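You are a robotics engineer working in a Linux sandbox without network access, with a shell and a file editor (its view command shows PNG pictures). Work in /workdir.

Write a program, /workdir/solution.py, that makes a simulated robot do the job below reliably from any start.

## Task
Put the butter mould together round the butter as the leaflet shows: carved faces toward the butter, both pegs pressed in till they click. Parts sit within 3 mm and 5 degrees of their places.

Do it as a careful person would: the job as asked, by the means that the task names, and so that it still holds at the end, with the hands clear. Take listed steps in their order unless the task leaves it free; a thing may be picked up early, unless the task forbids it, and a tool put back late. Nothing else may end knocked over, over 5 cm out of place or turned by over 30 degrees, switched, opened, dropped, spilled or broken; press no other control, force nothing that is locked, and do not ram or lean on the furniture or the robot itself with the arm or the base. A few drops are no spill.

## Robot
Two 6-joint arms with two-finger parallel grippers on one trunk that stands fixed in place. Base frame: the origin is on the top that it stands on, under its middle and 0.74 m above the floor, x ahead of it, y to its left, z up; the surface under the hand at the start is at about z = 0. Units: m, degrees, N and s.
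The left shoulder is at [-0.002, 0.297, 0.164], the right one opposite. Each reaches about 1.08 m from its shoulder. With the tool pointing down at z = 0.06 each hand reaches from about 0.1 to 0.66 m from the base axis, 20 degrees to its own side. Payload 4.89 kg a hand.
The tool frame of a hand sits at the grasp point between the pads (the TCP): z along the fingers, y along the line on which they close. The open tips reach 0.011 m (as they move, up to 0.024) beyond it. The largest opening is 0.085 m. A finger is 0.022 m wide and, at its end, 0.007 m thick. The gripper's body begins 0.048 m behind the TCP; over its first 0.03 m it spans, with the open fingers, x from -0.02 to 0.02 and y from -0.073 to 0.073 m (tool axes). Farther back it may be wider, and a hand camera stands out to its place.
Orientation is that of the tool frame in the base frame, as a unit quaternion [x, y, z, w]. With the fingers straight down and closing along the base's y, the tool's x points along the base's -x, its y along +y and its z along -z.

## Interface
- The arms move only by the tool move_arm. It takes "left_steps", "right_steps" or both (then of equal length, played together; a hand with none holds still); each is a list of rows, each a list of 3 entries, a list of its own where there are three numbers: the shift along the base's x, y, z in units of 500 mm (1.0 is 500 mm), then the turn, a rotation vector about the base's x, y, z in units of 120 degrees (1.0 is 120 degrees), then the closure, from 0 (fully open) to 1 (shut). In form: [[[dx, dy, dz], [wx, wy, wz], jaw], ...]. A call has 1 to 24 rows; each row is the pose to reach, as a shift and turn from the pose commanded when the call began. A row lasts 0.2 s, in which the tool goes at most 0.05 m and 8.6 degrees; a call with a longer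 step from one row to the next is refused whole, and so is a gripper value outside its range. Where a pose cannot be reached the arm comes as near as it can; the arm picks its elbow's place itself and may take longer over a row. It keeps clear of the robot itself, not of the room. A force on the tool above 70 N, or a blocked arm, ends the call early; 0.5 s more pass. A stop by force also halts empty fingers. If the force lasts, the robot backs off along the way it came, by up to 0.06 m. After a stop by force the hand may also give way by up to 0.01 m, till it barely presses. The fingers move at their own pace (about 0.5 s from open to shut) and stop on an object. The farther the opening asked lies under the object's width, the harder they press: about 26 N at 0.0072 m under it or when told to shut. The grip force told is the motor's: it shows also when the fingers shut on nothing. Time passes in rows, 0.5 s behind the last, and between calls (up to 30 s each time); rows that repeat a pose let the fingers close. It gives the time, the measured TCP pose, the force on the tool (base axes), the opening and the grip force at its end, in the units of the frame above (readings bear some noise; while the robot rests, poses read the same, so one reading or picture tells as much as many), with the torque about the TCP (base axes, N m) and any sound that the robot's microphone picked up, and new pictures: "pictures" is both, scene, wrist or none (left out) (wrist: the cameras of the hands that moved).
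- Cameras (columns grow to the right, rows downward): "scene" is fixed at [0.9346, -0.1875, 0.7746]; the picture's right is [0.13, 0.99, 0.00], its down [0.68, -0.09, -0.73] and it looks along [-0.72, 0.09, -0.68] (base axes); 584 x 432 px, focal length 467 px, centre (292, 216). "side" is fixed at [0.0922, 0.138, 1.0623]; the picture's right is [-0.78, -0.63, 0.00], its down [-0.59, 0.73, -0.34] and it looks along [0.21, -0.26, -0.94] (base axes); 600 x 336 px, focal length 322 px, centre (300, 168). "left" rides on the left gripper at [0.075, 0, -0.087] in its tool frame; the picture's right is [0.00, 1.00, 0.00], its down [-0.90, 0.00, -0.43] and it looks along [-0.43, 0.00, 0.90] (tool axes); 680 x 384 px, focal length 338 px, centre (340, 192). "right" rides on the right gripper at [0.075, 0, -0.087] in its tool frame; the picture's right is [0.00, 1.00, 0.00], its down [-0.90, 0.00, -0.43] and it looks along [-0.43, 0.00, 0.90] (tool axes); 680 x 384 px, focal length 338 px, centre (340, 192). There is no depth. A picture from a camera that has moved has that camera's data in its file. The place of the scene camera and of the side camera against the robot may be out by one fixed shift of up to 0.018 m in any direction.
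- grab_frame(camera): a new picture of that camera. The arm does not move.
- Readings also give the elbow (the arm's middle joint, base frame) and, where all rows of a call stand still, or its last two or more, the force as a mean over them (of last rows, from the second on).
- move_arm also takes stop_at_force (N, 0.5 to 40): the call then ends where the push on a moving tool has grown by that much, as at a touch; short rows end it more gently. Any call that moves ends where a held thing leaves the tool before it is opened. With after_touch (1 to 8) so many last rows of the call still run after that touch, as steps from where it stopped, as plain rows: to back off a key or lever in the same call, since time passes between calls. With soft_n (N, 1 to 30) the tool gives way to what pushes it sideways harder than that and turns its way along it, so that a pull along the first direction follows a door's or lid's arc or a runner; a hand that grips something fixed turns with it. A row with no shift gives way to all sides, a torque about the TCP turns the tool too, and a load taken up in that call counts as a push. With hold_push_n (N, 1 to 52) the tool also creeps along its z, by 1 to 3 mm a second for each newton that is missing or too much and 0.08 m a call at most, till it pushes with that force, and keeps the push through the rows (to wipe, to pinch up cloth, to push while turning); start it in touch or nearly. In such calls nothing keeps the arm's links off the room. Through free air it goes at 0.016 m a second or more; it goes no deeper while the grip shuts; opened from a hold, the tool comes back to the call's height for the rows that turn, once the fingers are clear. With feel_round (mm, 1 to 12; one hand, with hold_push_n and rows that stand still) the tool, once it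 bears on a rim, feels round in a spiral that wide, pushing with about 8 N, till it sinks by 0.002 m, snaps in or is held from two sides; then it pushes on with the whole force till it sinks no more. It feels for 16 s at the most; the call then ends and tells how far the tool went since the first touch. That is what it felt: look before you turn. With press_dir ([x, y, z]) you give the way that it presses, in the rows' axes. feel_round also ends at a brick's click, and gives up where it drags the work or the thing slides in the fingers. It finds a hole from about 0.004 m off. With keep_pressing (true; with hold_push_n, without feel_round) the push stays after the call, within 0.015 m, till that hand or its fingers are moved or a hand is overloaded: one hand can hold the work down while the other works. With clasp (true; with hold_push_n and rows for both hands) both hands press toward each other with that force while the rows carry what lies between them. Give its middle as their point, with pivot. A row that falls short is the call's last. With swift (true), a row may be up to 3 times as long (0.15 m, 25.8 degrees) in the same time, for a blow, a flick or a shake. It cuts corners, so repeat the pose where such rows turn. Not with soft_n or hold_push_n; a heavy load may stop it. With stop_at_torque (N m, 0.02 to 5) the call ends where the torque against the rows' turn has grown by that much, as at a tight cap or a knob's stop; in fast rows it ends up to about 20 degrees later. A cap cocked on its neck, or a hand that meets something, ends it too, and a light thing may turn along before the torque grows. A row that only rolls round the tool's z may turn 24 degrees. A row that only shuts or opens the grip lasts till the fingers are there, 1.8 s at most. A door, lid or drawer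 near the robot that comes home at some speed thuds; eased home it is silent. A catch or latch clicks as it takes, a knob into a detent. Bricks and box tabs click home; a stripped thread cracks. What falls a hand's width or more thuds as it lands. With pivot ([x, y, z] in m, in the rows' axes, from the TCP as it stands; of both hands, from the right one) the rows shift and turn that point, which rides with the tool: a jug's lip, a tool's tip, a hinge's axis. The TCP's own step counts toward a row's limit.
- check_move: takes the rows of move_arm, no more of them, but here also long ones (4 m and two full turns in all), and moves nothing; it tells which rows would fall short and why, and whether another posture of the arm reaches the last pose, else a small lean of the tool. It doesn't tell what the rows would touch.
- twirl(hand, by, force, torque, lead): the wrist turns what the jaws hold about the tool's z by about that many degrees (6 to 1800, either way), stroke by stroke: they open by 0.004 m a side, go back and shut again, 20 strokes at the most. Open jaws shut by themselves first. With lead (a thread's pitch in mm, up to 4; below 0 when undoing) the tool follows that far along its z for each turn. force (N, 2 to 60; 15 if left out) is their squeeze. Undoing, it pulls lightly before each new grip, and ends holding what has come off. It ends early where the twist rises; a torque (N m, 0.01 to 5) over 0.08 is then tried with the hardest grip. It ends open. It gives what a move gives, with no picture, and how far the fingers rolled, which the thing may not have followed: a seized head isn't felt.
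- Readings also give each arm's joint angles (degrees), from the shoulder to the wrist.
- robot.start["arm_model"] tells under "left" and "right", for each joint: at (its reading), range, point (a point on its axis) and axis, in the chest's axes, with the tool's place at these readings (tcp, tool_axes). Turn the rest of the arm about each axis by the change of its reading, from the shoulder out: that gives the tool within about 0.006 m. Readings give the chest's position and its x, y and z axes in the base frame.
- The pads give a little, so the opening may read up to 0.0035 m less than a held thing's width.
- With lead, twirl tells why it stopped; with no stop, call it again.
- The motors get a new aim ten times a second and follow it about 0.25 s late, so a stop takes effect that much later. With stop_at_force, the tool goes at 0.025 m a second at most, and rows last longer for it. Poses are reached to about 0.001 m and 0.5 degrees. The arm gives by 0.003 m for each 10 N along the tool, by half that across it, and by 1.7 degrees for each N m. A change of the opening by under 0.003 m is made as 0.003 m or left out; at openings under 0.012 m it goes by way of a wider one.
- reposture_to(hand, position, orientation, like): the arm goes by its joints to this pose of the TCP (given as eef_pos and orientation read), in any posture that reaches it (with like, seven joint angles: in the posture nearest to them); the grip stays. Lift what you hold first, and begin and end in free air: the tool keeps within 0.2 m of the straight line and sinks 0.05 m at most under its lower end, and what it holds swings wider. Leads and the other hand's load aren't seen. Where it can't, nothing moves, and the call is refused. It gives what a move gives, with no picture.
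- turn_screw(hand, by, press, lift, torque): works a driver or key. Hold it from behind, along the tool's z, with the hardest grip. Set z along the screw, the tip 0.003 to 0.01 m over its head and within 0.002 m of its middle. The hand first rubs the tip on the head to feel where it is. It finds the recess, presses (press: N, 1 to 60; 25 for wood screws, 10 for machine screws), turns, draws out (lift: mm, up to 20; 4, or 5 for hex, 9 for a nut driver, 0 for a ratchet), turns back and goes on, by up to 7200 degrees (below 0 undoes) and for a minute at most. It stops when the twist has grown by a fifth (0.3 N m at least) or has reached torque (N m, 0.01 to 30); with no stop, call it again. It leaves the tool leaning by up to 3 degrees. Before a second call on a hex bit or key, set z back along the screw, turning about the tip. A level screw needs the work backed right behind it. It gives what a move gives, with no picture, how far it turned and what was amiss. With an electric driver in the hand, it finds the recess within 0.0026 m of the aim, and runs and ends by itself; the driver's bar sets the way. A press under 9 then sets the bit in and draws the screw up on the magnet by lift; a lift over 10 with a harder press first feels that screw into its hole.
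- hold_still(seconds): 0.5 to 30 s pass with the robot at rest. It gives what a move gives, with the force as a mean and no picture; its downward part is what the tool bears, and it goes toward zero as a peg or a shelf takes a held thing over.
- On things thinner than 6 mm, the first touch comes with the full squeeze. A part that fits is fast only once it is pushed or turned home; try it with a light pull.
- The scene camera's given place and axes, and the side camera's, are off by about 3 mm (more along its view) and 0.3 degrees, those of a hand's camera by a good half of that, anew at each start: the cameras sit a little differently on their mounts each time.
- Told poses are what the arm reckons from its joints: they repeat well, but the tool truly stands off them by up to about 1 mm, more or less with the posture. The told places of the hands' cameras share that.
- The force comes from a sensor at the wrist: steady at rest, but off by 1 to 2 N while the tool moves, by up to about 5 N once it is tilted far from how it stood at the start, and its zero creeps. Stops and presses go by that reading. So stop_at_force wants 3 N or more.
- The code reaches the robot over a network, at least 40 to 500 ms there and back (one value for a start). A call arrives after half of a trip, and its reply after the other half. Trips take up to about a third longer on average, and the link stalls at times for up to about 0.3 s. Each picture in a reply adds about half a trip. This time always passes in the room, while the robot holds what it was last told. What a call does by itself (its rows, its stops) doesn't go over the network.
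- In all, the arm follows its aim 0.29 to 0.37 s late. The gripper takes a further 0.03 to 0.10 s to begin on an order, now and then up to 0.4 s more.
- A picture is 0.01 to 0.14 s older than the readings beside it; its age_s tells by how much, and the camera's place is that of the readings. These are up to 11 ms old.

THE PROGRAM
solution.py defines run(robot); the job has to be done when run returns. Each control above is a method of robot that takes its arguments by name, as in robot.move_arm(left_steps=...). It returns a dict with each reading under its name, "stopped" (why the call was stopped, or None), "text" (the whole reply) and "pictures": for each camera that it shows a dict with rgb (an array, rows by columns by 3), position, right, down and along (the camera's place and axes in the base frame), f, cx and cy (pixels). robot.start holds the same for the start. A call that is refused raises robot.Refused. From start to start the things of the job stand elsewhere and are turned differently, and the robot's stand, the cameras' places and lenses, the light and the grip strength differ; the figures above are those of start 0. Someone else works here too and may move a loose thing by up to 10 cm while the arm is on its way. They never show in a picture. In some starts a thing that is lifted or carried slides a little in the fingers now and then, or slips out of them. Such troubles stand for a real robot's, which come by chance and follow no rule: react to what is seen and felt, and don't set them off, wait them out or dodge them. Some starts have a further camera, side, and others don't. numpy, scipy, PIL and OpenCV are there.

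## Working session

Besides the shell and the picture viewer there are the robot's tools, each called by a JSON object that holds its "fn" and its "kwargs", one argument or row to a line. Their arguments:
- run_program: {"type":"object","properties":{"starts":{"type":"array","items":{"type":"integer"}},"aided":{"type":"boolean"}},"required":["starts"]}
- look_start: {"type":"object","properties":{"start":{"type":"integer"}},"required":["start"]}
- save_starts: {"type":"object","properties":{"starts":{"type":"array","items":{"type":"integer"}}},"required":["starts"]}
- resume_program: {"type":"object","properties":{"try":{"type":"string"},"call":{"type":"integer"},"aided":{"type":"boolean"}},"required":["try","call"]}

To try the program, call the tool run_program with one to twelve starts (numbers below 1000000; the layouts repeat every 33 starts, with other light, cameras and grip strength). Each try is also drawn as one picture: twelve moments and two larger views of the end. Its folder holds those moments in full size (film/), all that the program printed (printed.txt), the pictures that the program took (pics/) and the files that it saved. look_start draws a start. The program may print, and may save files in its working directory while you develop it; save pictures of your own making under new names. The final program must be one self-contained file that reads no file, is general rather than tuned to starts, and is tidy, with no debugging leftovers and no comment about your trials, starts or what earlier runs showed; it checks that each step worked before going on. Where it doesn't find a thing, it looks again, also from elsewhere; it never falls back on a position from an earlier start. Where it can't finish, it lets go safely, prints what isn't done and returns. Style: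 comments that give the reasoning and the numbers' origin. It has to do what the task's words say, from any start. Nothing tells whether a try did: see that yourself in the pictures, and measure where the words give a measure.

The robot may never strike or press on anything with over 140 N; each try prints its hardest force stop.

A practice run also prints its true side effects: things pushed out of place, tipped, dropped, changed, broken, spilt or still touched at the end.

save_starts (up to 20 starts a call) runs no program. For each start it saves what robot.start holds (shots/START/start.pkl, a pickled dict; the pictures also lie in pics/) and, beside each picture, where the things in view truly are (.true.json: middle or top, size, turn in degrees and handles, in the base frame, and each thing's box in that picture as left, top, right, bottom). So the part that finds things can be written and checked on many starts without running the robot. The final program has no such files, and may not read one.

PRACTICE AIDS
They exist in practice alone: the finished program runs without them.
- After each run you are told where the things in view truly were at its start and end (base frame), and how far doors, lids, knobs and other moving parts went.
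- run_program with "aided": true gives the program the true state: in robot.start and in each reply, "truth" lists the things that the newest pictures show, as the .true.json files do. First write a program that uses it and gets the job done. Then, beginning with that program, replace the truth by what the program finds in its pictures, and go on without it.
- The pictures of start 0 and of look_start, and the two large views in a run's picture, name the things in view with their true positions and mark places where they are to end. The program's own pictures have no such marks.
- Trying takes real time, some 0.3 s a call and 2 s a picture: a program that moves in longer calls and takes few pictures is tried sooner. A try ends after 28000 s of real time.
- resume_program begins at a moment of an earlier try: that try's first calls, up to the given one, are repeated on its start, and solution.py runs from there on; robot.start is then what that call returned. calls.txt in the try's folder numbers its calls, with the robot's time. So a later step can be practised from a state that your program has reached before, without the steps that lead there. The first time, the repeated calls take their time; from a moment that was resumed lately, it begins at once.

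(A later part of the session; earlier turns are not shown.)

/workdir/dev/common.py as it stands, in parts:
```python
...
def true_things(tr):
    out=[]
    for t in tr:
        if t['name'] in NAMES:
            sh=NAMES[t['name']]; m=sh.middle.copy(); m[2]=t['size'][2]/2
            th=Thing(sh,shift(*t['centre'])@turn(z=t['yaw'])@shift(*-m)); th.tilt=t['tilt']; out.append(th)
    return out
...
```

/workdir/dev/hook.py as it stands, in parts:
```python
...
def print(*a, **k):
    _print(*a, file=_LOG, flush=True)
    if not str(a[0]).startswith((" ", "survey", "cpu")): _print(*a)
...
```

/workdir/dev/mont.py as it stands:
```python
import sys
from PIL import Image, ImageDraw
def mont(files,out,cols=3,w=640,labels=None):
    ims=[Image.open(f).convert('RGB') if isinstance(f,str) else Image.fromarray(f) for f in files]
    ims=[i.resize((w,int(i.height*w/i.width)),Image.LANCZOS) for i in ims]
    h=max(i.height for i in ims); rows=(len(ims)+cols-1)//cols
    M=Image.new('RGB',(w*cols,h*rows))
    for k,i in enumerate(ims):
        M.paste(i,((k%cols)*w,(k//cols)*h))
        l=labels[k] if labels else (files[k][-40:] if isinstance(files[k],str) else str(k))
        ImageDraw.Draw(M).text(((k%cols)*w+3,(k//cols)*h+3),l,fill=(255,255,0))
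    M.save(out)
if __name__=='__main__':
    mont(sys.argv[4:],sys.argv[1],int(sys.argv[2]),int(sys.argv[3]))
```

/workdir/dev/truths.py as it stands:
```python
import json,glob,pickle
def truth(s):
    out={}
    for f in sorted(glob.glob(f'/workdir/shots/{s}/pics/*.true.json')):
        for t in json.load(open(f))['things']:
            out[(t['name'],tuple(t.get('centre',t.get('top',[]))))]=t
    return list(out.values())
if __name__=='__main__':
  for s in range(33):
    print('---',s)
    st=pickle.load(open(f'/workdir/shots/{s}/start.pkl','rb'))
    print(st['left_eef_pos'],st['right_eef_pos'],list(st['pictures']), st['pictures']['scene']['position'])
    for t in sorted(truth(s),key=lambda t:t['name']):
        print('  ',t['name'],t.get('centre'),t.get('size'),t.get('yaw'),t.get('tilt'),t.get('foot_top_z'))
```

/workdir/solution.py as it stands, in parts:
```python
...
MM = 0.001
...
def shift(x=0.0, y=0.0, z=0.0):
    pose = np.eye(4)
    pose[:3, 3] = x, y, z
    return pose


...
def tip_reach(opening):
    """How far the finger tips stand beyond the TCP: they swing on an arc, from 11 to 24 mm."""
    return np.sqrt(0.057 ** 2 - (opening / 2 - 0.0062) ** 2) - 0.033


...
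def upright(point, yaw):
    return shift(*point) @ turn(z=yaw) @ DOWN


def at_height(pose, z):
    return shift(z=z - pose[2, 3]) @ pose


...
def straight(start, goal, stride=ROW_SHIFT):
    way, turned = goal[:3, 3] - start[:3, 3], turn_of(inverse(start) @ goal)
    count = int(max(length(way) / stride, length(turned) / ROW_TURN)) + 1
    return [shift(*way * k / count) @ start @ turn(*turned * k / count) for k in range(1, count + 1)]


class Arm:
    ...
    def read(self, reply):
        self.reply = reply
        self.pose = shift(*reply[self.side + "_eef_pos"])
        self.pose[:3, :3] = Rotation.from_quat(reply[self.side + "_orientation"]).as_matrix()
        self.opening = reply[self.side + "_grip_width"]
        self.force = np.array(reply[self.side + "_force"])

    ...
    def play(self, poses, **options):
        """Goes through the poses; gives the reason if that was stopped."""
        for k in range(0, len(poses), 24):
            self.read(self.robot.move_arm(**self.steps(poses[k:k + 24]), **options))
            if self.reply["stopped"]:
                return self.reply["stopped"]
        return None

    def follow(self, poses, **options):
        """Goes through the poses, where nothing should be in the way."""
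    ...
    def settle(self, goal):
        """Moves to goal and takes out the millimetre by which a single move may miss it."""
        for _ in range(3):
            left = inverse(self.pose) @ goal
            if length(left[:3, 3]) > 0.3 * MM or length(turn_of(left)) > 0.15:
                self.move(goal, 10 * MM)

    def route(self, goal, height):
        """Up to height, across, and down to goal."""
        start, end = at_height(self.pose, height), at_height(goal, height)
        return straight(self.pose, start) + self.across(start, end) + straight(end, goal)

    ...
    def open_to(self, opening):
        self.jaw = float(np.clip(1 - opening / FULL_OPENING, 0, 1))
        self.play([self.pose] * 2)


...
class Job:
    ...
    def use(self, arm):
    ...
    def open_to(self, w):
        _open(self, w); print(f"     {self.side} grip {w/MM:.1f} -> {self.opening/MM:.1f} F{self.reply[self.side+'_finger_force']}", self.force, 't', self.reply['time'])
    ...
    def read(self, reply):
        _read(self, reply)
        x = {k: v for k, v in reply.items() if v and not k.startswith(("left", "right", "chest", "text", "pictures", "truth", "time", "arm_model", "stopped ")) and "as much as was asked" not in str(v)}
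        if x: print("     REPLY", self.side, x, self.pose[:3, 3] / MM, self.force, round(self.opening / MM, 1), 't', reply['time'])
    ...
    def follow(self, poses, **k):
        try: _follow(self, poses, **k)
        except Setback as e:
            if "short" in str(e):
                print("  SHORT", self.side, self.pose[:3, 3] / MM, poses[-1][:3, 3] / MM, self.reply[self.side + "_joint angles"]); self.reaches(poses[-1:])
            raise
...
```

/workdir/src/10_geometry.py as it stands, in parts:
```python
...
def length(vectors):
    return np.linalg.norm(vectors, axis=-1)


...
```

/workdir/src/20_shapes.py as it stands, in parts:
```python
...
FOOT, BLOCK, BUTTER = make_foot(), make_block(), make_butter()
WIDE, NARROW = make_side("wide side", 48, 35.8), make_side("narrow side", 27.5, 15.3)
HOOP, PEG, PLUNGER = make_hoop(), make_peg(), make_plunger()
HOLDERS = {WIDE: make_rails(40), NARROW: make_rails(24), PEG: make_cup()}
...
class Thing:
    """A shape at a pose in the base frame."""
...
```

View /tmp/m.png

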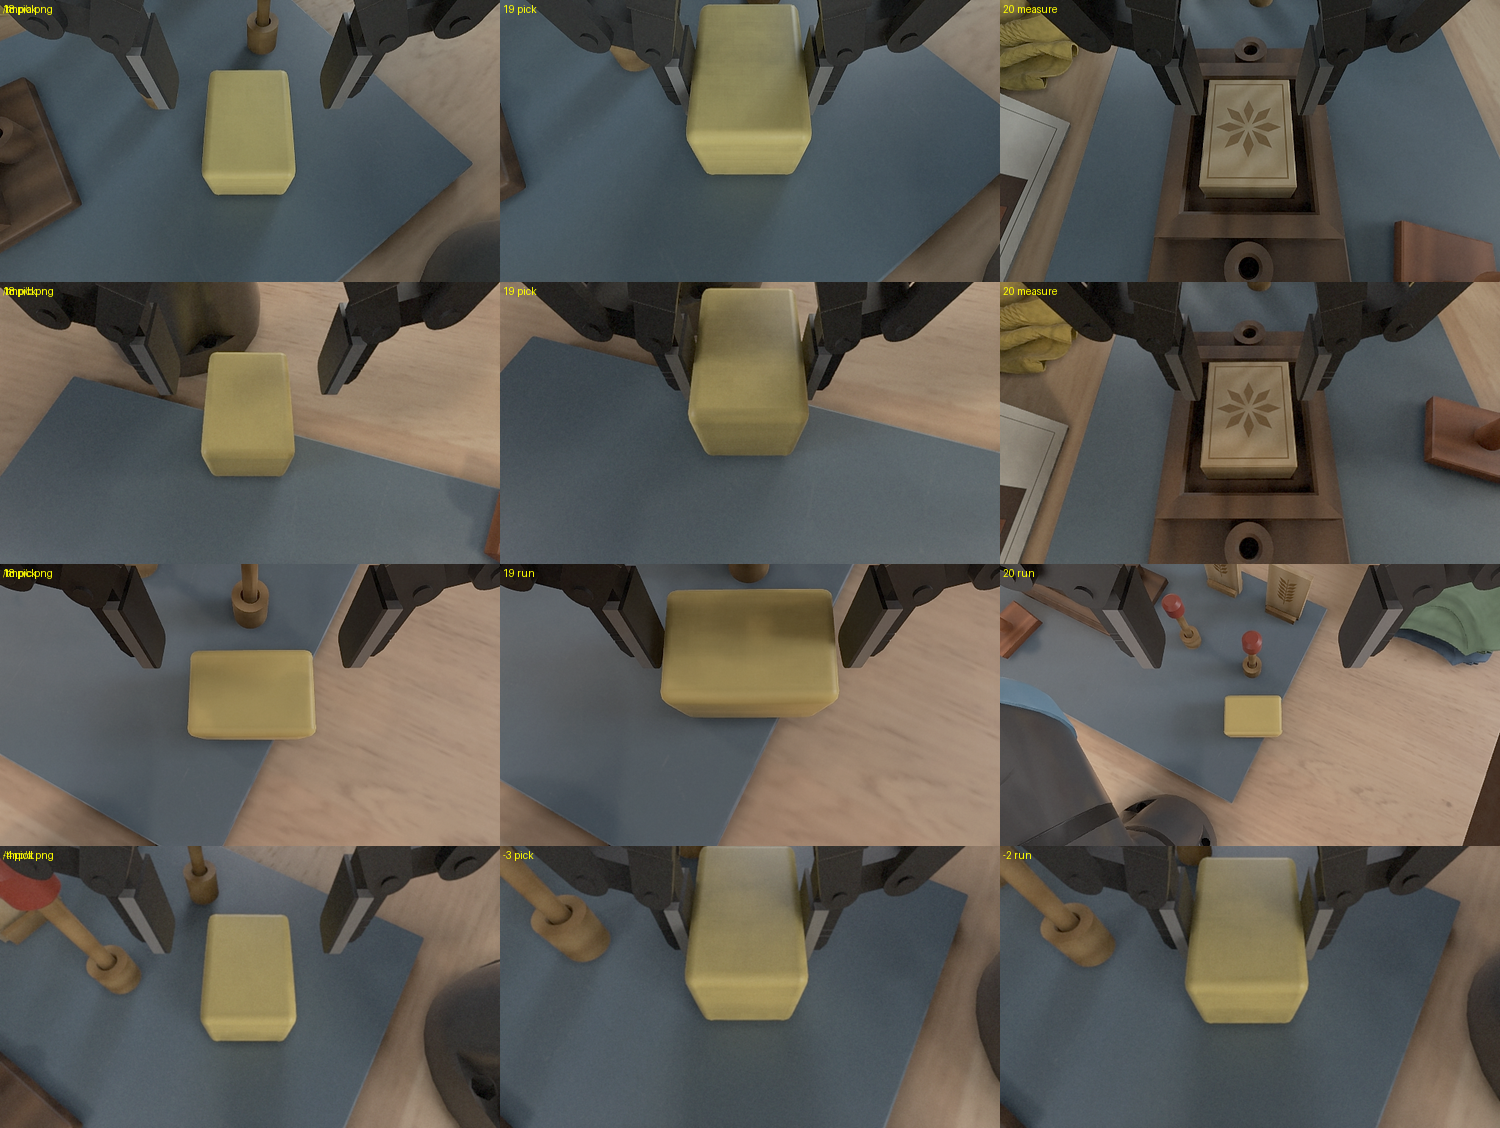

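```bash
cd /workdir && python - <<'E'
import pickle
for r,ks in (('012_start3',(18,19,20)),('012_start6',(18,19)),('012_start8',(30,31,32,33)),('010_start15',(17,18)),('012_start2',(19,20,23)),('012_start4',(19,20,23))):
    S=pickle.load(open(f'runs/{r}/shots.pkl','rb'))
    for k in ks:
        for t in S[k]['truth']:
            if 'pat' in t['name']: print(r,k,S[k]['w'],{a:b for a,b in t.items() if a not in('name','box','boxes')})
E
grep -n -B3 -A3 "174\.[0-9] s" runs/012_start3/calls.txt | head -12;  grep -n -B3 -A2 "140\.1 s" runs/012_start6/calls.txt; grep -n -B3 -A2 "145\.4 s" runs/012_start2/calls.txt; ls runs/012_start3; cat runs/012_start3/printed.txt
```

```text
012_start3 18 0.0724 {'centre': [0.262, -0.348, 0.035], 'size': [0.072, 0.052, 0.046], 'yaw': -34.0, 'tilt': 0, 'foot_top_z': [0.012, 0.058]}
012_start3 19 0.0488 {'centre': [0.261, -0.349, 0.035], 'size': [0.072, 0.052, 0.046], 'yaw': -34.0, 'tilt': 0, 'foot_top_z': [0.012, 0.058]}
012_start3 20 0.0488 {'centre': [0.261, -0.349, 0.035], 'size': [0.072, 0.052, 0.046], 'yaw': -34.0, 'tilt': 0, 'foot_top_z': [0.012, 0.058]}
012_start6 18 0.0724 {'centre': [0.167, -0.322, 0.035], 'size': [0.072, 0.052, 0.046], 'yaw': 16.0, 'tilt': 0, 'foot_top_z': [0.012, 0.058]}
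012_start6 19 0.0504 {'centre': [0.167, -0.322, 0.035], 'size': [0.072, 0.052, 0.046], 'yaw': 16.0, 'tilt': 0, 'foot_top_z': [0.012, 0.058]}
012_start8 30 0.0724 {'centre': [0.255, -0.355, 0.035], 'size': [0.072, 0.052, 0.046], 'yaw': 123.0, 'tilt': 0, 'foot_top_z': [0.012, 0.058]}
012_start8 31 0.0484 {'centre': [0.255, -0.355, 0.035], 'size': [0.072, 0.052, 0.046], 'yaw': 123.0, 'tilt': 0, 'foot_top_z': [0.012, 0.058]}
012_start8 32 0.0508 {'centre': [0.254, -0.355, 0.035], 'size': [0.072, 0.052, 0.046], 'yaw': 123.0, 'tilt': 0, 'foot_top_z': [0.012, 0.058]}
012_start8 33 0.048 {'centre': [0.251, -0.358, 0.035], 'size': [0.072, 0.052, 0.046], 'yaw': 123.0, 'tilt': 0, 'foot_top_z': [0.012, 0.058]}
010_start15 17 0.0705 {'centre': [0.216, -0.319, 0.035], 'size': [0.072, 0.052, 0.046], 'yaw': -90.0, 'tilt': 0, 'foot_top_z': [0.012, 0.058]}
010_start15 18 0.0452 {'centre': [0.216, -0.319, 0.035], 'size': [0.072, 0.052, 0.046], 'yaw': -90.0, 'tilt': 0, 'foot_top_z': [0.012, 0.058]}
012_start2 19 0.05 {'centre': [0.219, -0.36, 0.035], 'size': [0.072, 0.052, 0.046], 'yaw': -90.0, 'tilt': 0, 'foot_top_z': [0.012, 0.058]}
012_start2 20 0.05 {'centre': [0.349, -0.134, 0.088], 'size': [0.072, 0.052, 0.046], 'yaw': -90.0, 'tilt': 0, 'foot_top_z': [0.065, 0.112]}
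012_start2 23 0.0852 {'centre': [0.35, -0.134, 0.077], 'size': [0.072, 0.052, 0.046], 'yaw': -90.0, 'tilt': 0, 'foot_top_z': [0.054, 0.1]}
012_start4 19 0.0699 {'centre': [0.271, -0.436, 0.035], 'size': [0.072, 0.052, 0.046], 'yaw': 117.0, 'tilt': 0, 'foot_top_z': [0.012, 0.058]}
012_start4 20 0.0696 {'centre': [0.35, -0.136, 0.089], 'size': [0.072, 0.052, 0.046], 'yaw': 90.0, 'tilt': 1, 'foot_top_z': [0.066, 0.113]}
012_start4 23 0.0847 {'centre': [0.35, -0.134, 0.077], 'size': [0.072, 0.052, 0.046], 'yaw': 90.0, 'tilt': 0, 'foot_top_z': [0.054, 0.1]}
73-73 171.0 s move_arm
74-74 172.0 s move_arm
75-75 172.9 s move_arm
76:76 174.4 s move_arm
77:77 174.6 s grab_frame
78-78 176.2 s move_arm
79-79 178.0 s move_arm
80-80 181.4 s move_arm
68-68 136.6 s move_arm
69-69 137.5 s move_arm
70-70 138.4 s move_arm
71:71 140.1 s move_arm
72-72 140.2 s grab_frame
73-73 141.7 s move_arm
67-67 142.2 s move_arm
68-68 143.2 s move_arm
69-69 144.1 s move_arm
70:70 145.4 s move_arm
71-71 145.5 s grab_frame
72-72 147.1 s move_arm
calls.txt
film
film.png
fits.pkl
log.txt
pics
printed.txt
shots.pkl
solution.py
SETBACK narrow side stopped in row 13 (right hand): the held thing left the tool; the commanded pose is now the measured one
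```

```bash
cd /workdir && cat > dev/x_butter.py <<'E'

def run(robot):
    np.set_printoptions(precision=1, suppress=True)
    job = Job(robot); arm = job.left; job.use(arm)
    def butter():
        t = [t for t in robot.grab_frame(camera="left")["truth"] if "pat" in t["name"]][0]
        return t
    arm.follow(arm.route(upright((0.28, -0.17, 0.27), -90), 0.3))
    t = butter(); yaw = (t["yaw"] + 180) % 180 - 180
    goal = upright((*t["centre"][:2], 0.012 + 0.018 + tip_reach(0.05)), yaw)
    arm.follow(arm.route(at_height(goal, 0.1), 0.17))
    for last in (51, 50, 49, 48, 47, 45, 43):
        t = butter(); goal[:2, 3] = t["centre"][:2]
        arm.open_to(0.064); arm.settle(goal); out = []
        for w in np.arange(last, 58, 3.2)[::-1]:
            arm.open_to(w * MM); out.append(f"{w:.1f}>{arm.opening/MM:.1f}/{arm.reply['left_finger_force']}{'!' if arm.reply['stopped'] else ''}")
        for k in range(2):
            arm.read(robot.hold_still(seconds=1)); out.append(f"h{arm.opening/MM:.1f}/{arm.reply['left_finger_force']}")
        arm.play(straight(arm.pose, shift(z=0.015) @ goal, 0.005)); out.append(f"L{arm.opening/MM:.1f}/{arm.reply['left_finger_force']} z{butter()['centre'][2]}")
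        arm.read(robot.hold_still(seconds=15)); out.append(f"H{arm.opening/MM:.1f}/{arm.reply['left_finger_force']} z{butter()['centre'][2]} {butter()['size']}")
        arm.play(straight(arm.pose, goal, 0.003), stop_at_force=4); arm.open_to(0.064)
        print(*out)
E
cat src/*.py dev/x_butter.py > solution.py
```

```text
(no output)
```

{"fn": "run_program", "kwargs": {
  "starts": [3],
  "aided": true
}}

```text
start 3: the program ran to its end; ended at 251 s after 130 calls; force stops 0; side effects: bm butter broken; picture: runs/013_start3/film.png
truly, at the start (base frame, m): carved rosette block middle [0.227, -0.187, 0.027], turned -164.0 degrees; cold butter pat middle [0.262, -0.348, 0.035], turned -34.0 degrees; wide mould side middle [0.448, 0.065, 0.057], turned -90.0 degrees; wide mould side middle [0.363, 0.125, 0.057], turned -90.0 degrees; narrow mould side middle [0.448, -0.315, 0.057], turned -90.0 degrees; narrow mould side middle [0.448, -0.415, 0.057], turned -90.0 degrees; mould hoop middle [0.18, 0.129, 0.02], turned 106.0 degrees; butter plunger middle [0.236, -0.042, 0.044], turned -105.0 degrees; locking peg middle [0.34, -0.315, 0.064], turned -90.0 degrees; locking peg middle [0.34, -0.415, 0.064], turned -90.0 degrees; butter mould leaflet middle [0.612, 0.039, 0.133], turned -93.0 degrees; folded green t-shirt middle [0.595, -0.62, 0.031], turned 91.0 degrees; folded blue t-shirt middle [0.585, -0.624, 0.01], turned 89.0 degrees; yellow t-shirt middle [0.608, -0.295, 0.032], its own corners (two of the hem, then the upper outer ends) [[0.547, -0.298, 0.002], [0.601, -0.293, 0.001], [0.642, -0.396, 0.001], [0.558, -0.217, 0.001]], the middle of its top edge [0.691, -0.304, 0.003], 19% lying open; butter mould foot middle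 [0.35, -0.135, 0.027], turned -90.0 degrees
truly, at the end (base frame, m): carved rosette block middle [0.227, -0.187, 0.027], turned -164.0 degrees; cold butter pat middle [0.261, -0.349, 0.035], turned -34.0 degrees; wide mould side middle [0.448, 0.065, 0.057], turned -90.0 degrees; wide mould side middle [0.363, 0.125, 0.057], turned -90.0 degrees; narrow mould side middle [0.448, -0.315, 0.057], turned -90.0 degrees; narrow mould side middle [0.448, -0.415, 0.057], turned -90.0 degrees; mould hoop middle [0.18, 0.129, 0.02], turned 106.0 degrees; butter plunger middle [0.236, -0.042, 0.044], turned -105.0 degrees; locking peg middle [0.34, -0.315, 0.064], turned -90.0 degrees; locking peg middle [0.34, -0.415, 0.064], turned -90.0 degrees; blue dairy board middle [0.32, -0.135, 0.018], turned -90.0 degrees; butter mould foot middle [0.35, -0.135, 0.027], turned -90.0 degrees; yellow t-shirt middle [0.608, -0.295, 0.032], its own corners (two of the hem, then the upper outer ends) [[0.547, -0.298, 0.002], [0.601, -0.293, 0.001], [0.642, -0.396, 0.001], [0.558, -0.217, 0.001]], the middle of its top edge [0.691, -0.304, 0.003], 19% lying open; folded green t-shirt middle [0.595, -0.62, 0.031], turned 91.0 degrees; folded blue t-shirt middle [0.585, -0.624, 0.01], turned 89.0 degrees
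57.4>57.2/0.0 54.2>54.4/0.0 51.0>51.7/0.5 h51.7/1.1 h51.7/0.9 L51.7/0.6 z0.035 H51.7/1.2 z0.035 [0.072, 0.052, 0.046]
56.4>56.3/0.1 53.2>53.6/0.0 50.0>49.7/4.5 h49.7/4.6 h49.7/4.7 L49.7/4.8 z0.049 H49.7/4.8 z0.049 [0.072, 0.052, 0.046]
55.4>55.6/0.1 52.2>52.4/0.7 49.0>48.8/0.3! h48.8/1.4 h48.8/0.8 L48.8/1.0 z0.035 H48.8/0.6 z0.035 [0.072, 0.052, 0.046]
57.6>58.0/0.0 54.4>54.7/0.0 51.2>50.8/0.1 48.0>48.4/2.0 h48.4/1.5 h48.4/2.6 L48.4/1.6 z0.049 H48.4/1.0 z0.049 [0.072, 0.052, 0.046]
56.6>56.3/0.1 53.4>53.3/0.0 50.2>50.4/0.1 47.0>46.8/0.0! h47.2/0.6 h46.8/0.3 L46.8/0.8 z0.035 H47.2/0.5 z0.035 [0.072, 0.052, 0.046]
57.8>58.0/0.1 54.6>54.7/0.1 51.4>52.0/0.0 48.2>48.1/0.0 45.0>46.1/3.4 h46.1/2.8 h46.1/3.3 L45.5/3.0 z0.051 H45.5/2.9 z0.051 [0.072, 0.052, 0.046]
55.8>55.6/0.1 52.6>52.7/0.0 49.4>49.7/0.0 46.2>46.8/0.8 43.0>44.8/6.4 h44.8/6.4 h44.8/6.9 L44.8/6.1 z0.05 H44.8/6.5 z0.05 [0.072, 0.052, 0.046]
```

```bash
cd /workdir && cat > dev/x_butter.py <<'E'

def run(robot):
    np.set_printoptions(precision=1, suppress=True)
    job = Job(robot); arm = job.left; job.use(arm)
    def butter():
        return [t for t in robot.grab_frame(camera="left")["truth"] if "pat" in t["name"]][0]
    arm.follow(arm.route(upright((0.28, -0.17, 0.27), -90), 0.3))
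    t = butter(); yaw = (t["yaw"] + 180) % 180 - 180
    goal = upright((*t["centre"][:2], 0.012 + 0.018 + tip_reach(0.05)), yaw)
    arm.follow(arm.route(at_height(goal, 0.1), 0.17))
    arm.open_to(0.064); arm.settle(goal)
    W = 52
    def st(): return f"{arm.opening/MM:.1f}/{arm.reply['left_finger_force']}{'!' if arm.reply['stopped'] else ''}"
    for under, frm in ((1.5, 3.5), (1.5, 12), (2, 3.5), (2, 12), (2.5, 3.5), (2.5, 12), (3, 3.5), (3, 12), (4, 12), (5, 12), (6,12)):
        out = []
        for k in range(8):
            arm.open_to((W - under + frm) * MM); t0 = arm.reply["time"]
            arm.open_to((W - under) * MM); a = st(); bad = arm.reply['stopped']
            arm.read(robot.hold_still(seconds=1.5)); b = st()
            out.append(a if abs(float(a.split('/')[0]) - arm.opening/MM) < .4 and not bad else a + '>' + b)
            if bad or arm.reply['stopped']: W = arm.opening / MM + arm.reply['left_finger_force'] / 2.2; out.append(f"W={W:.1f}")
        print(under, frm, *out)
E
cat src/*.py dev/x_butter.py > solution.py
```

```text
(no output)
```

{"fn": "run_program", "kwargs": {
  "starts": [3],
  "aided": true
}}

```text
start 3: the program ran to its end; ended at 454 s after 273 calls; force stops 0; side effects: bm butter broken; bm butter is still touched; picture: runs/014_start3/film.png
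truly, at the start (base frame, m): carved rosette block middle [0.227, -0.187, 0.027], turned -164.0 degrees; cold butter pat middle [0.262, -0.348, 0.035], turned -34.0 degrees; wide mould side middle [0.448, 0.065, 0.057], turned -90.0 degrees; wide mould side middle [0.363, 0.125, 0.057], turned -90.0 degrees; narrow mould side middle [0.448, -0.315, 0.057], turned -90.0 degrees; narrow mould side middle [0.448, -0.415, 0.057], turned -90.0 degrees; mould hoop middle [0.18, 0.129, 0.02], turned 106.0 degrees; butter plunger middle [0.236, -0.042, 0.044], turned -105.0 degrees; locking peg middle [0.34, -0.315, 0.064], turned -90.0 degrees; locking peg middle [0.34, -0.415, 0.064], turned -90.0 degrees; butter mould leaflet middle [0.612, 0.039, 0.133], turned -93.0 degrees; folded green t-shirt middle [0.595, -0.62, 0.031], turned 91.0 degrees; folded blue t-shirt middle [0.585, -0.624, 0.01], turned 89.0 degrees; yellow t-shirt middle [0.608, -0.295, 0.032], its own corners (two of the hem, then the upper outer ends) [[0.547, -0.298, 0.002], [0.601, -0.293, 0.001], [0.642, -0.396, 0.001], [0.558, -0.217, 0.001]], the middle of its top edge [0.691, -0.304, 0.003], 19% lying open; butter mould foot middle [0.35, -0.135, 0.027], turned -90.0 degrees
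truly, at the end (base frame, m): carved rosette block middle [0.227, -0.187, 0.027], turned -164.0 degrees; cold butter pat middle [0.259, -0.347, 0.035], turned -34.0 degrees; wide mould side middle [0.448, 0.065, 0.057], turned -90.0 degrees; wide mould side middle [0.363, 0.125, 0.057], turned -90.0 degrees; narrow mould side middle [0.448, -0.315, 0.057], turned -90.0 degrees; narrow mould side middle [0.448, -0.415, 0.057], turned -90.0 degrees; mould hoop middle [0.18, 0.129, 0.02], turned 106.0 degrees; butter plunger middle [0.236, -0.042, 0.044], turned -105.0 degrees; locking peg middle [0.34, -0.315, 0.064], turned -90.0 degrees; locking peg middle [0.34, -0.415, 0.064], turned -90.0 degrees; blue dairy board middle [0.32, -0.135, 0.018], turned -90.0 degrees; butter mould foot middle [0.35, -0.135, 0.027], turned -90.0 degrees; yellow t-shirt middle [0.608, -0.295, 0.032], its own corners (two of the hem, then the upper outer ends) [[0.547, -0.298, 0.002], [0.601, -0.293, 0.001], [0.642, -0.396, 0.001], [0.558, -0.217, 0.001]], the middle of its top edge [0.691, -0.304, 0.003], 19% lying open; folded green t-shirt middle [0.595, -0.62, 0.031], turned 91.0 degrees; folded blue t-shirt middle [0.585, -0.624, 0.01], turned 89.0 degrees
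1.5 3.5 50.8/2.7 50.0/4.0 50.0/4.3 50.0/3.7 49.7/4.5 51.1/1.6 50.0/4.6 49.7/4.3
1.5 12 51.1/0.0!>51.1/0.0 W=51.1 50.0/0.0 50.0/0.0 50.0/0.0 50.0/0.1 50.0/0.0 50.0/0.0 50.0/0.0
2 3.5 49.7/1.2 49.7/1.2 49.7/0.1 50.0/0.6 49.1/1.1 49.7/0.9 49.7/0.6 50.0/0.4
2 12 49.1/1.5 49.7/0.7 49.7/0.0 49.7/0.8 50.0/0.8 49.1/0.3 49.7/0.9 49.7/0.4
2.5 3.5 49.1/1.0 49.1/1.5 48.8/2.0 49.1/0.8 49.7/0.3 48.8/1.8 49.1/1.3 49.7/0.6
2.5 12 48.8/1.8 48.1/4.3 49.1/0.5 49.7/1.0 48.8/1.6 49.1/1.0 49.7/1.2 48.8/1.5
3 3.5 48.8/1.9 47.5/4.5>48.1/4.8 47.5/4.8 49.7/0.1!>49.7/0.0 W=49.7 47.2/1.6 47.2/1.4 46.8/1.8 47.2/1.5
3 12 47.5/0.5 47.2/1.3 46.1/4.6 46.1/4.4 47.2/1.5 46.1/4.1 46.1/4.2 47.2/1.4
4 12 46.1/4.5 46.4/3.3 46.4/3.1 46.1/4.8 46.4/3.0 46.4/2.9 46.4/3.8 46.1/3.9
5 12 47.5/0.0!>44.8/0.9 W=45.2 42.5/9.8 42.5/10.6 42.5/10.2 42.5/10.3 42.5/10.5 42.5/9.9 42.5/9.5
6 12 41.9/13.3 41.9/14.7 41.9/14.3 41.9/13.4 41.9/14.0 41.9/15.0 41.9/13.5 41.9/14.3
```

```bash
cd /workdir && python - <<'E'
p='dev/x_butter.py'; s=open(p).read()
a=s.index("    for under, frm")
s=s[:a]+'''    for steps, n in ((1, 40), (2, 8), (3, 4), (4, 2), (5, 2), (0, 3)):
        out = []
        for k in range(n):
            arm.open_to(54.4 * MM); arm.open_to(51.2 * MM); a = st()
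            for j in range(steps):
                arm.open_to((48.1 - 3.1 * j) * MM); a += ">" + st()
            out.append(a)
        print(steps, *out)
'''
open(p,'w').write(s)
E
cat src/*.py dev/x_butter.py > solution.py
```

```text
(no output)
```

{"fn": "run_program", "kwargs": {
  "starts": [3],
  "aided": true
}}

```text
start 3: the program ran to its end; ended at 283 s after 213 calls; force stops 0; side effects: bm butter broken; picture: runs/015_start3/film.png
truly, at the start (base frame, m): carved rosette block middle [0.227, -0.187, 0.027], turned -164.0 degrees; cold butter pat middle [0.262, -0.348, 0.035], turned -34.0 degrees; wide mould side middle [0.448, 0.065, 0.057], turned -90.0 degrees; wide mould side middle [0.363, 0.125, 0.057], turned -90.0 degrees; narrow mould side middle [0.448, -0.315, 0.057], turned -90.0 degrees; narrow mould side middle [0.448, -0.415, 0.057], turned -90.0 degrees; mould hoop middle [0.18, 0.129, 0.02], turned 106.0 degrees; butter plunger middle [0.236, -0.042, 0.044], turned -105.0 degrees; locking peg middle [0.34, -0.315, 0.064], turned -90.0 degrees; locking peg middle [0.34, -0.415, 0.064], turned -90.0 degrees; butter mould leaflet middle [0.612, 0.039, 0.133], turned -93.0 degrees; folded green t-shirt middle [0.595, -0.62, 0.031], turned 91.0 degrees; folded blue t-shirt middle [0.585, -0.624, 0.01], turned 89.0 degrees; yellow t-shirt middle [0.608, -0.295, 0.032], its own corners (two of the hem, then the upper outer ends) [[0.547, -0.298, 0.002], [0.601, -0.293, 0.001], [0.642, -0.396, 0.001], [0.558, -0.217, 0.001]], the middle of its top edge [0.691, -0.304, 0.003], 19% lying open; butter mould foot middle [0.35, -0.135, 0.027], turned -90.0 degrees
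truly, at the end (base frame, m): carved rosette block middle [0.227, -0.187, 0.027], turned -164.0 degrees; cold butter pat middle [0.261, -0.347, 0.035], turned -34.0 degrees; wide mould side middle [0.448, 0.065, 0.057], turned -90.0 degrees; wide mould side middle [0.363, 0.125, 0.057], turned -90.0 degrees; narrow mould side middle [0.448, -0.315, 0.057], turned -90.0 degrees; narrow mould side middle [0.448, -0.415, 0.057], turned -90.0 degrees; mould hoop middle [0.18, 0.129, 0.02], turned 106.0 degrees; butter plunger middle [0.236, -0.042, 0.044], turned -105.0 degrees; locking peg middle [0.34, -0.315, 0.064], turned -90.0 degrees; locking peg middle [0.34, -0.415, 0.064], turned -90.0 degrees; blue dairy board middle [0.32, -0.135, 0.018], turned -90.0 degrees; butter mould foot middle [0.35, -0.135, 0.027], turned -90.0 degrees; yellow t-shirt middle [0.608, -0.295, 0.032], its own corners (two of the hem, then the upper outer ends) [[0.547, -0.298, 0.002], [0.601, -0.293, 0.001], [0.642, -0.396, 0.001], [0.558, -0.217, 0.001]], the middle of its top edge [0.691, -0.304, 0.003], 19% lying open; folded green t-shirt middle [0.595, -0.62, 0.031], turned 91.0 degrees; folded blue t-shirt middle [0.585, -0.624, 0.01], turned 89.0 degrees
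1 51.7/0.6>47.5/0.2! 50.8/0.0>48.1/0.5 50.8/0.1>48.1/0.3 51.1/0.1>48.4/0.6 51.1/0.0>48.4/0.1 51.1/0.1>48.4/0.0 51.1/0.1>48.4/0.5 51.1/0.0>48.4/0.0 51.1/0.0>48.4/0.1 51.1/0.1>48.4/0.1 51.1/0.1>48.4/0.3 51.1/0.1>48.4/0.1 51.1/0.0>48.4/0.1 51.7/0.0>48.4/0.0 51.7/0.2>48.4/0.1 51.7/0.1>48.4/0.1 51.7/0.1>48.4/0.0 51.7/0.1>48.4/0.3 51.7/0.0>48.4/0.1 51.7/0.1>48.4/0.1 51.7/0.0>48.4/0.1 51.7/0.0>48.4/0.0 51.7/0.1>48.4/0.0 51.7/0.0>48.4/0.1 51.7/0.0>48.4/0.1 51.7/0.1>48.4/0.1 51.7/0.2>48.4/0.1 51.7/0.1>48.4/0.2 51.7/0.2>48.8/0.1 51.7/0.2>48.8/0.0 51.7/0.1>48.8/0.1 51.7/0.0>48.8/0.1 51.7/0.1>48.8/0.1 51.7/0.1>48.8/0.0 51.7/0.1>48.8/0.0 51.7/0.2>48.8/0.0 51.7/0.2>48.1/0.5 50.8/0.1>48.1/0.4 51.1/0.1>48.1/0.5 51.1/0.0>48.1/0.1
2 51.1/0.1>48.4/0.5>45.5/6.2 51.7/0.1>48.4/0.0>45.5/5.8 51.7/0.0>48.4/0.0>46.1/4.6 50.8/0.2>48.1/0.8>45.5/5.9 51.7/0.0>48.8/0.0>45.5/5.4 51.7/0.0>48.4/0.2>46.4/3.1! 51.1/0.0>48.4/0.0>45.5/6.0 51.7/0.1>48.4/0.1>46.1/4.3
3 50.8/0.1>48.1/0.4>45.2/0.5!>42.5/1.0! 51.1/0.0>48.4/0.0>45.2/0.1>41.6/4.4 51.1/0.1>48.4/0.1>45.2/0.0>41.2/4.8 51.1/0.1>48.1/0.1>45.2/0.1>41.2/4.3
4 51.1/0.1>48.4/0.0>45.2/0.1>41.6/4.5>40.3/8.4 51.1/0.1>48.4/0.0>45.2/0.1>42.8/0.8>40.3/9.0
5 51.1/0.0>48.4/0.1>45.2/0.0>41.2/5.1>40.3/8.9>39.6/20.2 51.1/0.0>48.1/0.0>44.8/0.1>42.5/1.5>40.3/10.2>39.6/21.9
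0 50.8/0.0 50.8/0.1 50.8/0.1
```

```bash
cd /workdir
cat > dev/ev2.py <<'E'
exec(open('/workdir/dev/common.py').read())
np.set_printoptions(precision=1)
SH={s.name:s for s in (FOOT,BLOCK,BUTTER,WIDE,NARROW,HOOP,PEG,PLUNGER,*HOLDERS.values())}
import collections
D=collections.defaultdict(list)
for g in sys.argv[1:]:
  for run in sorted(glob.glob('/workdir/runs/'+g+'*')):
    if not os.path.exists(run+'/shots.pkl'): continue
    S=pickle.load(open(run+'/shots.pkl','rb')); F=pickle.load(open(run+'/fits.pkl','rb')); E={}
    for who,name,p0,p1,ks,*_ in F:
        v=S[ks[-1]]; th=Thing(SH[name],p1); T=[t for t in true_things(v['truth']) if t.shape is th.shape and t.tilt<1]
        if not T: continue
        t=min(T,key=lambda t:length(t.middle-th.middle)); e=(th.middle-t.middle)@v['tR']/MM
        if length(e)>12: continue
        D[who,name,len(ks)].append(e); E[who,ks[-1]]=(name,e)
        if who=='find_foot' and ('measure',ks[-1]) in E: n,x=E['measure',ks[-1]]; D['rel',n,0].append(x-e)
for k in sorted(D): a=np.array(D[k]); print(*k,len(a),'mean',a.mean(0),'sd',a.std(0),'max',abs(a).max(0))
E
python dev/ev2.py 012
```

```text
assemble butter 1 3 mean [-0.2 -0.4  1.5] sd [0.4 0.8 0.2] max [0.6 1.  1.7]
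assemble hoop 1 2 mean [-0.2 -0.5  1.5] sd [0.7 1.  0.1] max [0.8 1.5 1.6]
assemble narrow side 1 7 mean [ 0.8 -0.2 -2.4] sd [0.8 1.2 1. ] max [1.9 1.5 4.6]
assemble peg 1 6 mean [-0.9  0.   0.1] sd [1.3 1.  2.9] max [2.3 1.7 6.1]
assemble plunger 1 1 mean [-0.9 -0.4 -0.4] sd [0. 0. 0.] max [0.9 0.4 0.4]
assemble rosette block 1 9 mean [ 0.1 -0.5  0.4] sd [0.7 0.6 0.8] max [1.  1.3 2. ]
assemble wide side 1 9 mean [ 0.6 -0.4 -3.2] sd [0.5 0.4 4.6] max [ 1.3  1.3 11.1]
find_foot foot 1 132 mean [-0.2 -0.3  1. ] sd [0.8 0.7 1. ] max [2.1 1.7 2.8]
measure butter 1 3 mean [-1.6 -0.   3.4] sd [0.2 0.5 1.2] max [1.7 0.7 5. ]
measure hoop 1 4 mean [ 0.3 -0.9  1.1] sd [1.  0.7 0.8] max [1.3 1.5 1.6]
measure narrow side 1 6 mean [ 0.9 -0.2 -2.6] sd [1.  0.6 1.1] max [2.2 1.  4.4]
measure peg 1 5 mean [-1.8 -0.1  2.4] sd [0.6 0.9 0.9] max [3.1 1.4 4. ]
measure plunger 1 5 mean [-0.1  0.   1.8] sd [0.1 0.5 0.8] max [0.4 0.9 3.1]
measure rosette block 1 10 mean [ 0.1 -0.4  1.3] sd [0.6 0.6 0.8] max [1.2 1.4 2.6]
measure wide side 1 15 mean [ 0.2 -0.6 -0.3] sd [0.7 0.5 2.4] max [1.9 1.4 7.3]
pick butter 1 8 mean [-0.  -0.4  0.6] sd [0.6 0.3 1.1] max [1.  0.7 3.2]
pick butter 2 8 mean [-0.2 -0.4  1.1] sd [0.6 0.3 1. ] max [1.2 0.8 3.3]
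pick hoop 1 2 mean [-0.5  0.   1.1] sd [1.2 0.8 0. ] max [1.6 0.8 1.2]
pick hoop 2 2 mean [-0.4  0.   1.1] sd [1.1 0.7 0. ] max [1.5 0.7 1.1]
pick narrow side 1 10 mean [-0.2 -0.1 -0.2] sd [0.9 1.  0.5] max [1.6 2.  1. ]
pick narrow side 2 10 mean [ 0.2 -0.1 -0.4] sd [0.9 1.  0.4] max [1.5 2.  1.1]
pick peg 1 6 mean [-1.  -0.   0.5] sd [0.8 0.9 0.5] max [2.1 1.3 1.2]
pick peg 2 6 mean [-1.8 -0.   1. ] sd [1.1 0.9 0.7] max [3.1 1.2 1.8]
pick plunger 1 2 mean [ 0.8 -0.3  1.6] sd [1.  0.3 1.5] max [1.8 0.6 3.1]
pick plunger 2 2 mean [ 0.3 -0.3  1.5] sd [0.5 0.2 1.2] max [0.8 0.5 2.6]
pick rosette block 1 10 mean [-0.1 -0.3  0.8] sd [0.7 0.6 1. ] max [1.4 1.1 3.2]
pick rosette block 2 9 mean [-0.2 -0.2  1.1] sd [0.7 0.5 0.9] max [1.4 1.  3. ]
pick wide side 1 10 mean [ 0.1  0.1 -0.2] sd [0.6 0.5 0.8] max [1.1 0.8 1.9]
pick wide side 2 10 mean [ 0.1  0.  -0.2] sd [0.6 0.5 0.9] max [1.  0.9 1.7]
rel butter 0 3 mean [-1.9  0.1  2.1] sd [0.1 0.3 1.3] max [2.1 0.4 3.9]
rel hoop 0 4 mean [-0.1 -0.3 -0.4] sd [1.1 0.3 0.3] max [1.9 0.6 0.7]
rel narrow side 0 6 mean [ 1.1  0.  -3.2] sd [0.5 0.5 0.4] max [2.  0.7 3.7]
rel peg 0 5 mean [-1.6 -0.1  1.3] sd [0.5 0.4 0.3] max [2.1 0.8 1.8]
rel plunger 0 5 mean [0.  0.2 0.2] sd [0.7 0.5 0.5] max [1.2 0.8 0.9]
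rel rosette block 0 10 mean [0.  0.1 0.3] sd [0.2 0.3 0.4] max [0.3 0.5 0.8]
rel wide side 0 15 mean [ 0.5 -0.1 -1.5] sd [0.7 0.4 2.6] max [2.  0.8 8.5]
```

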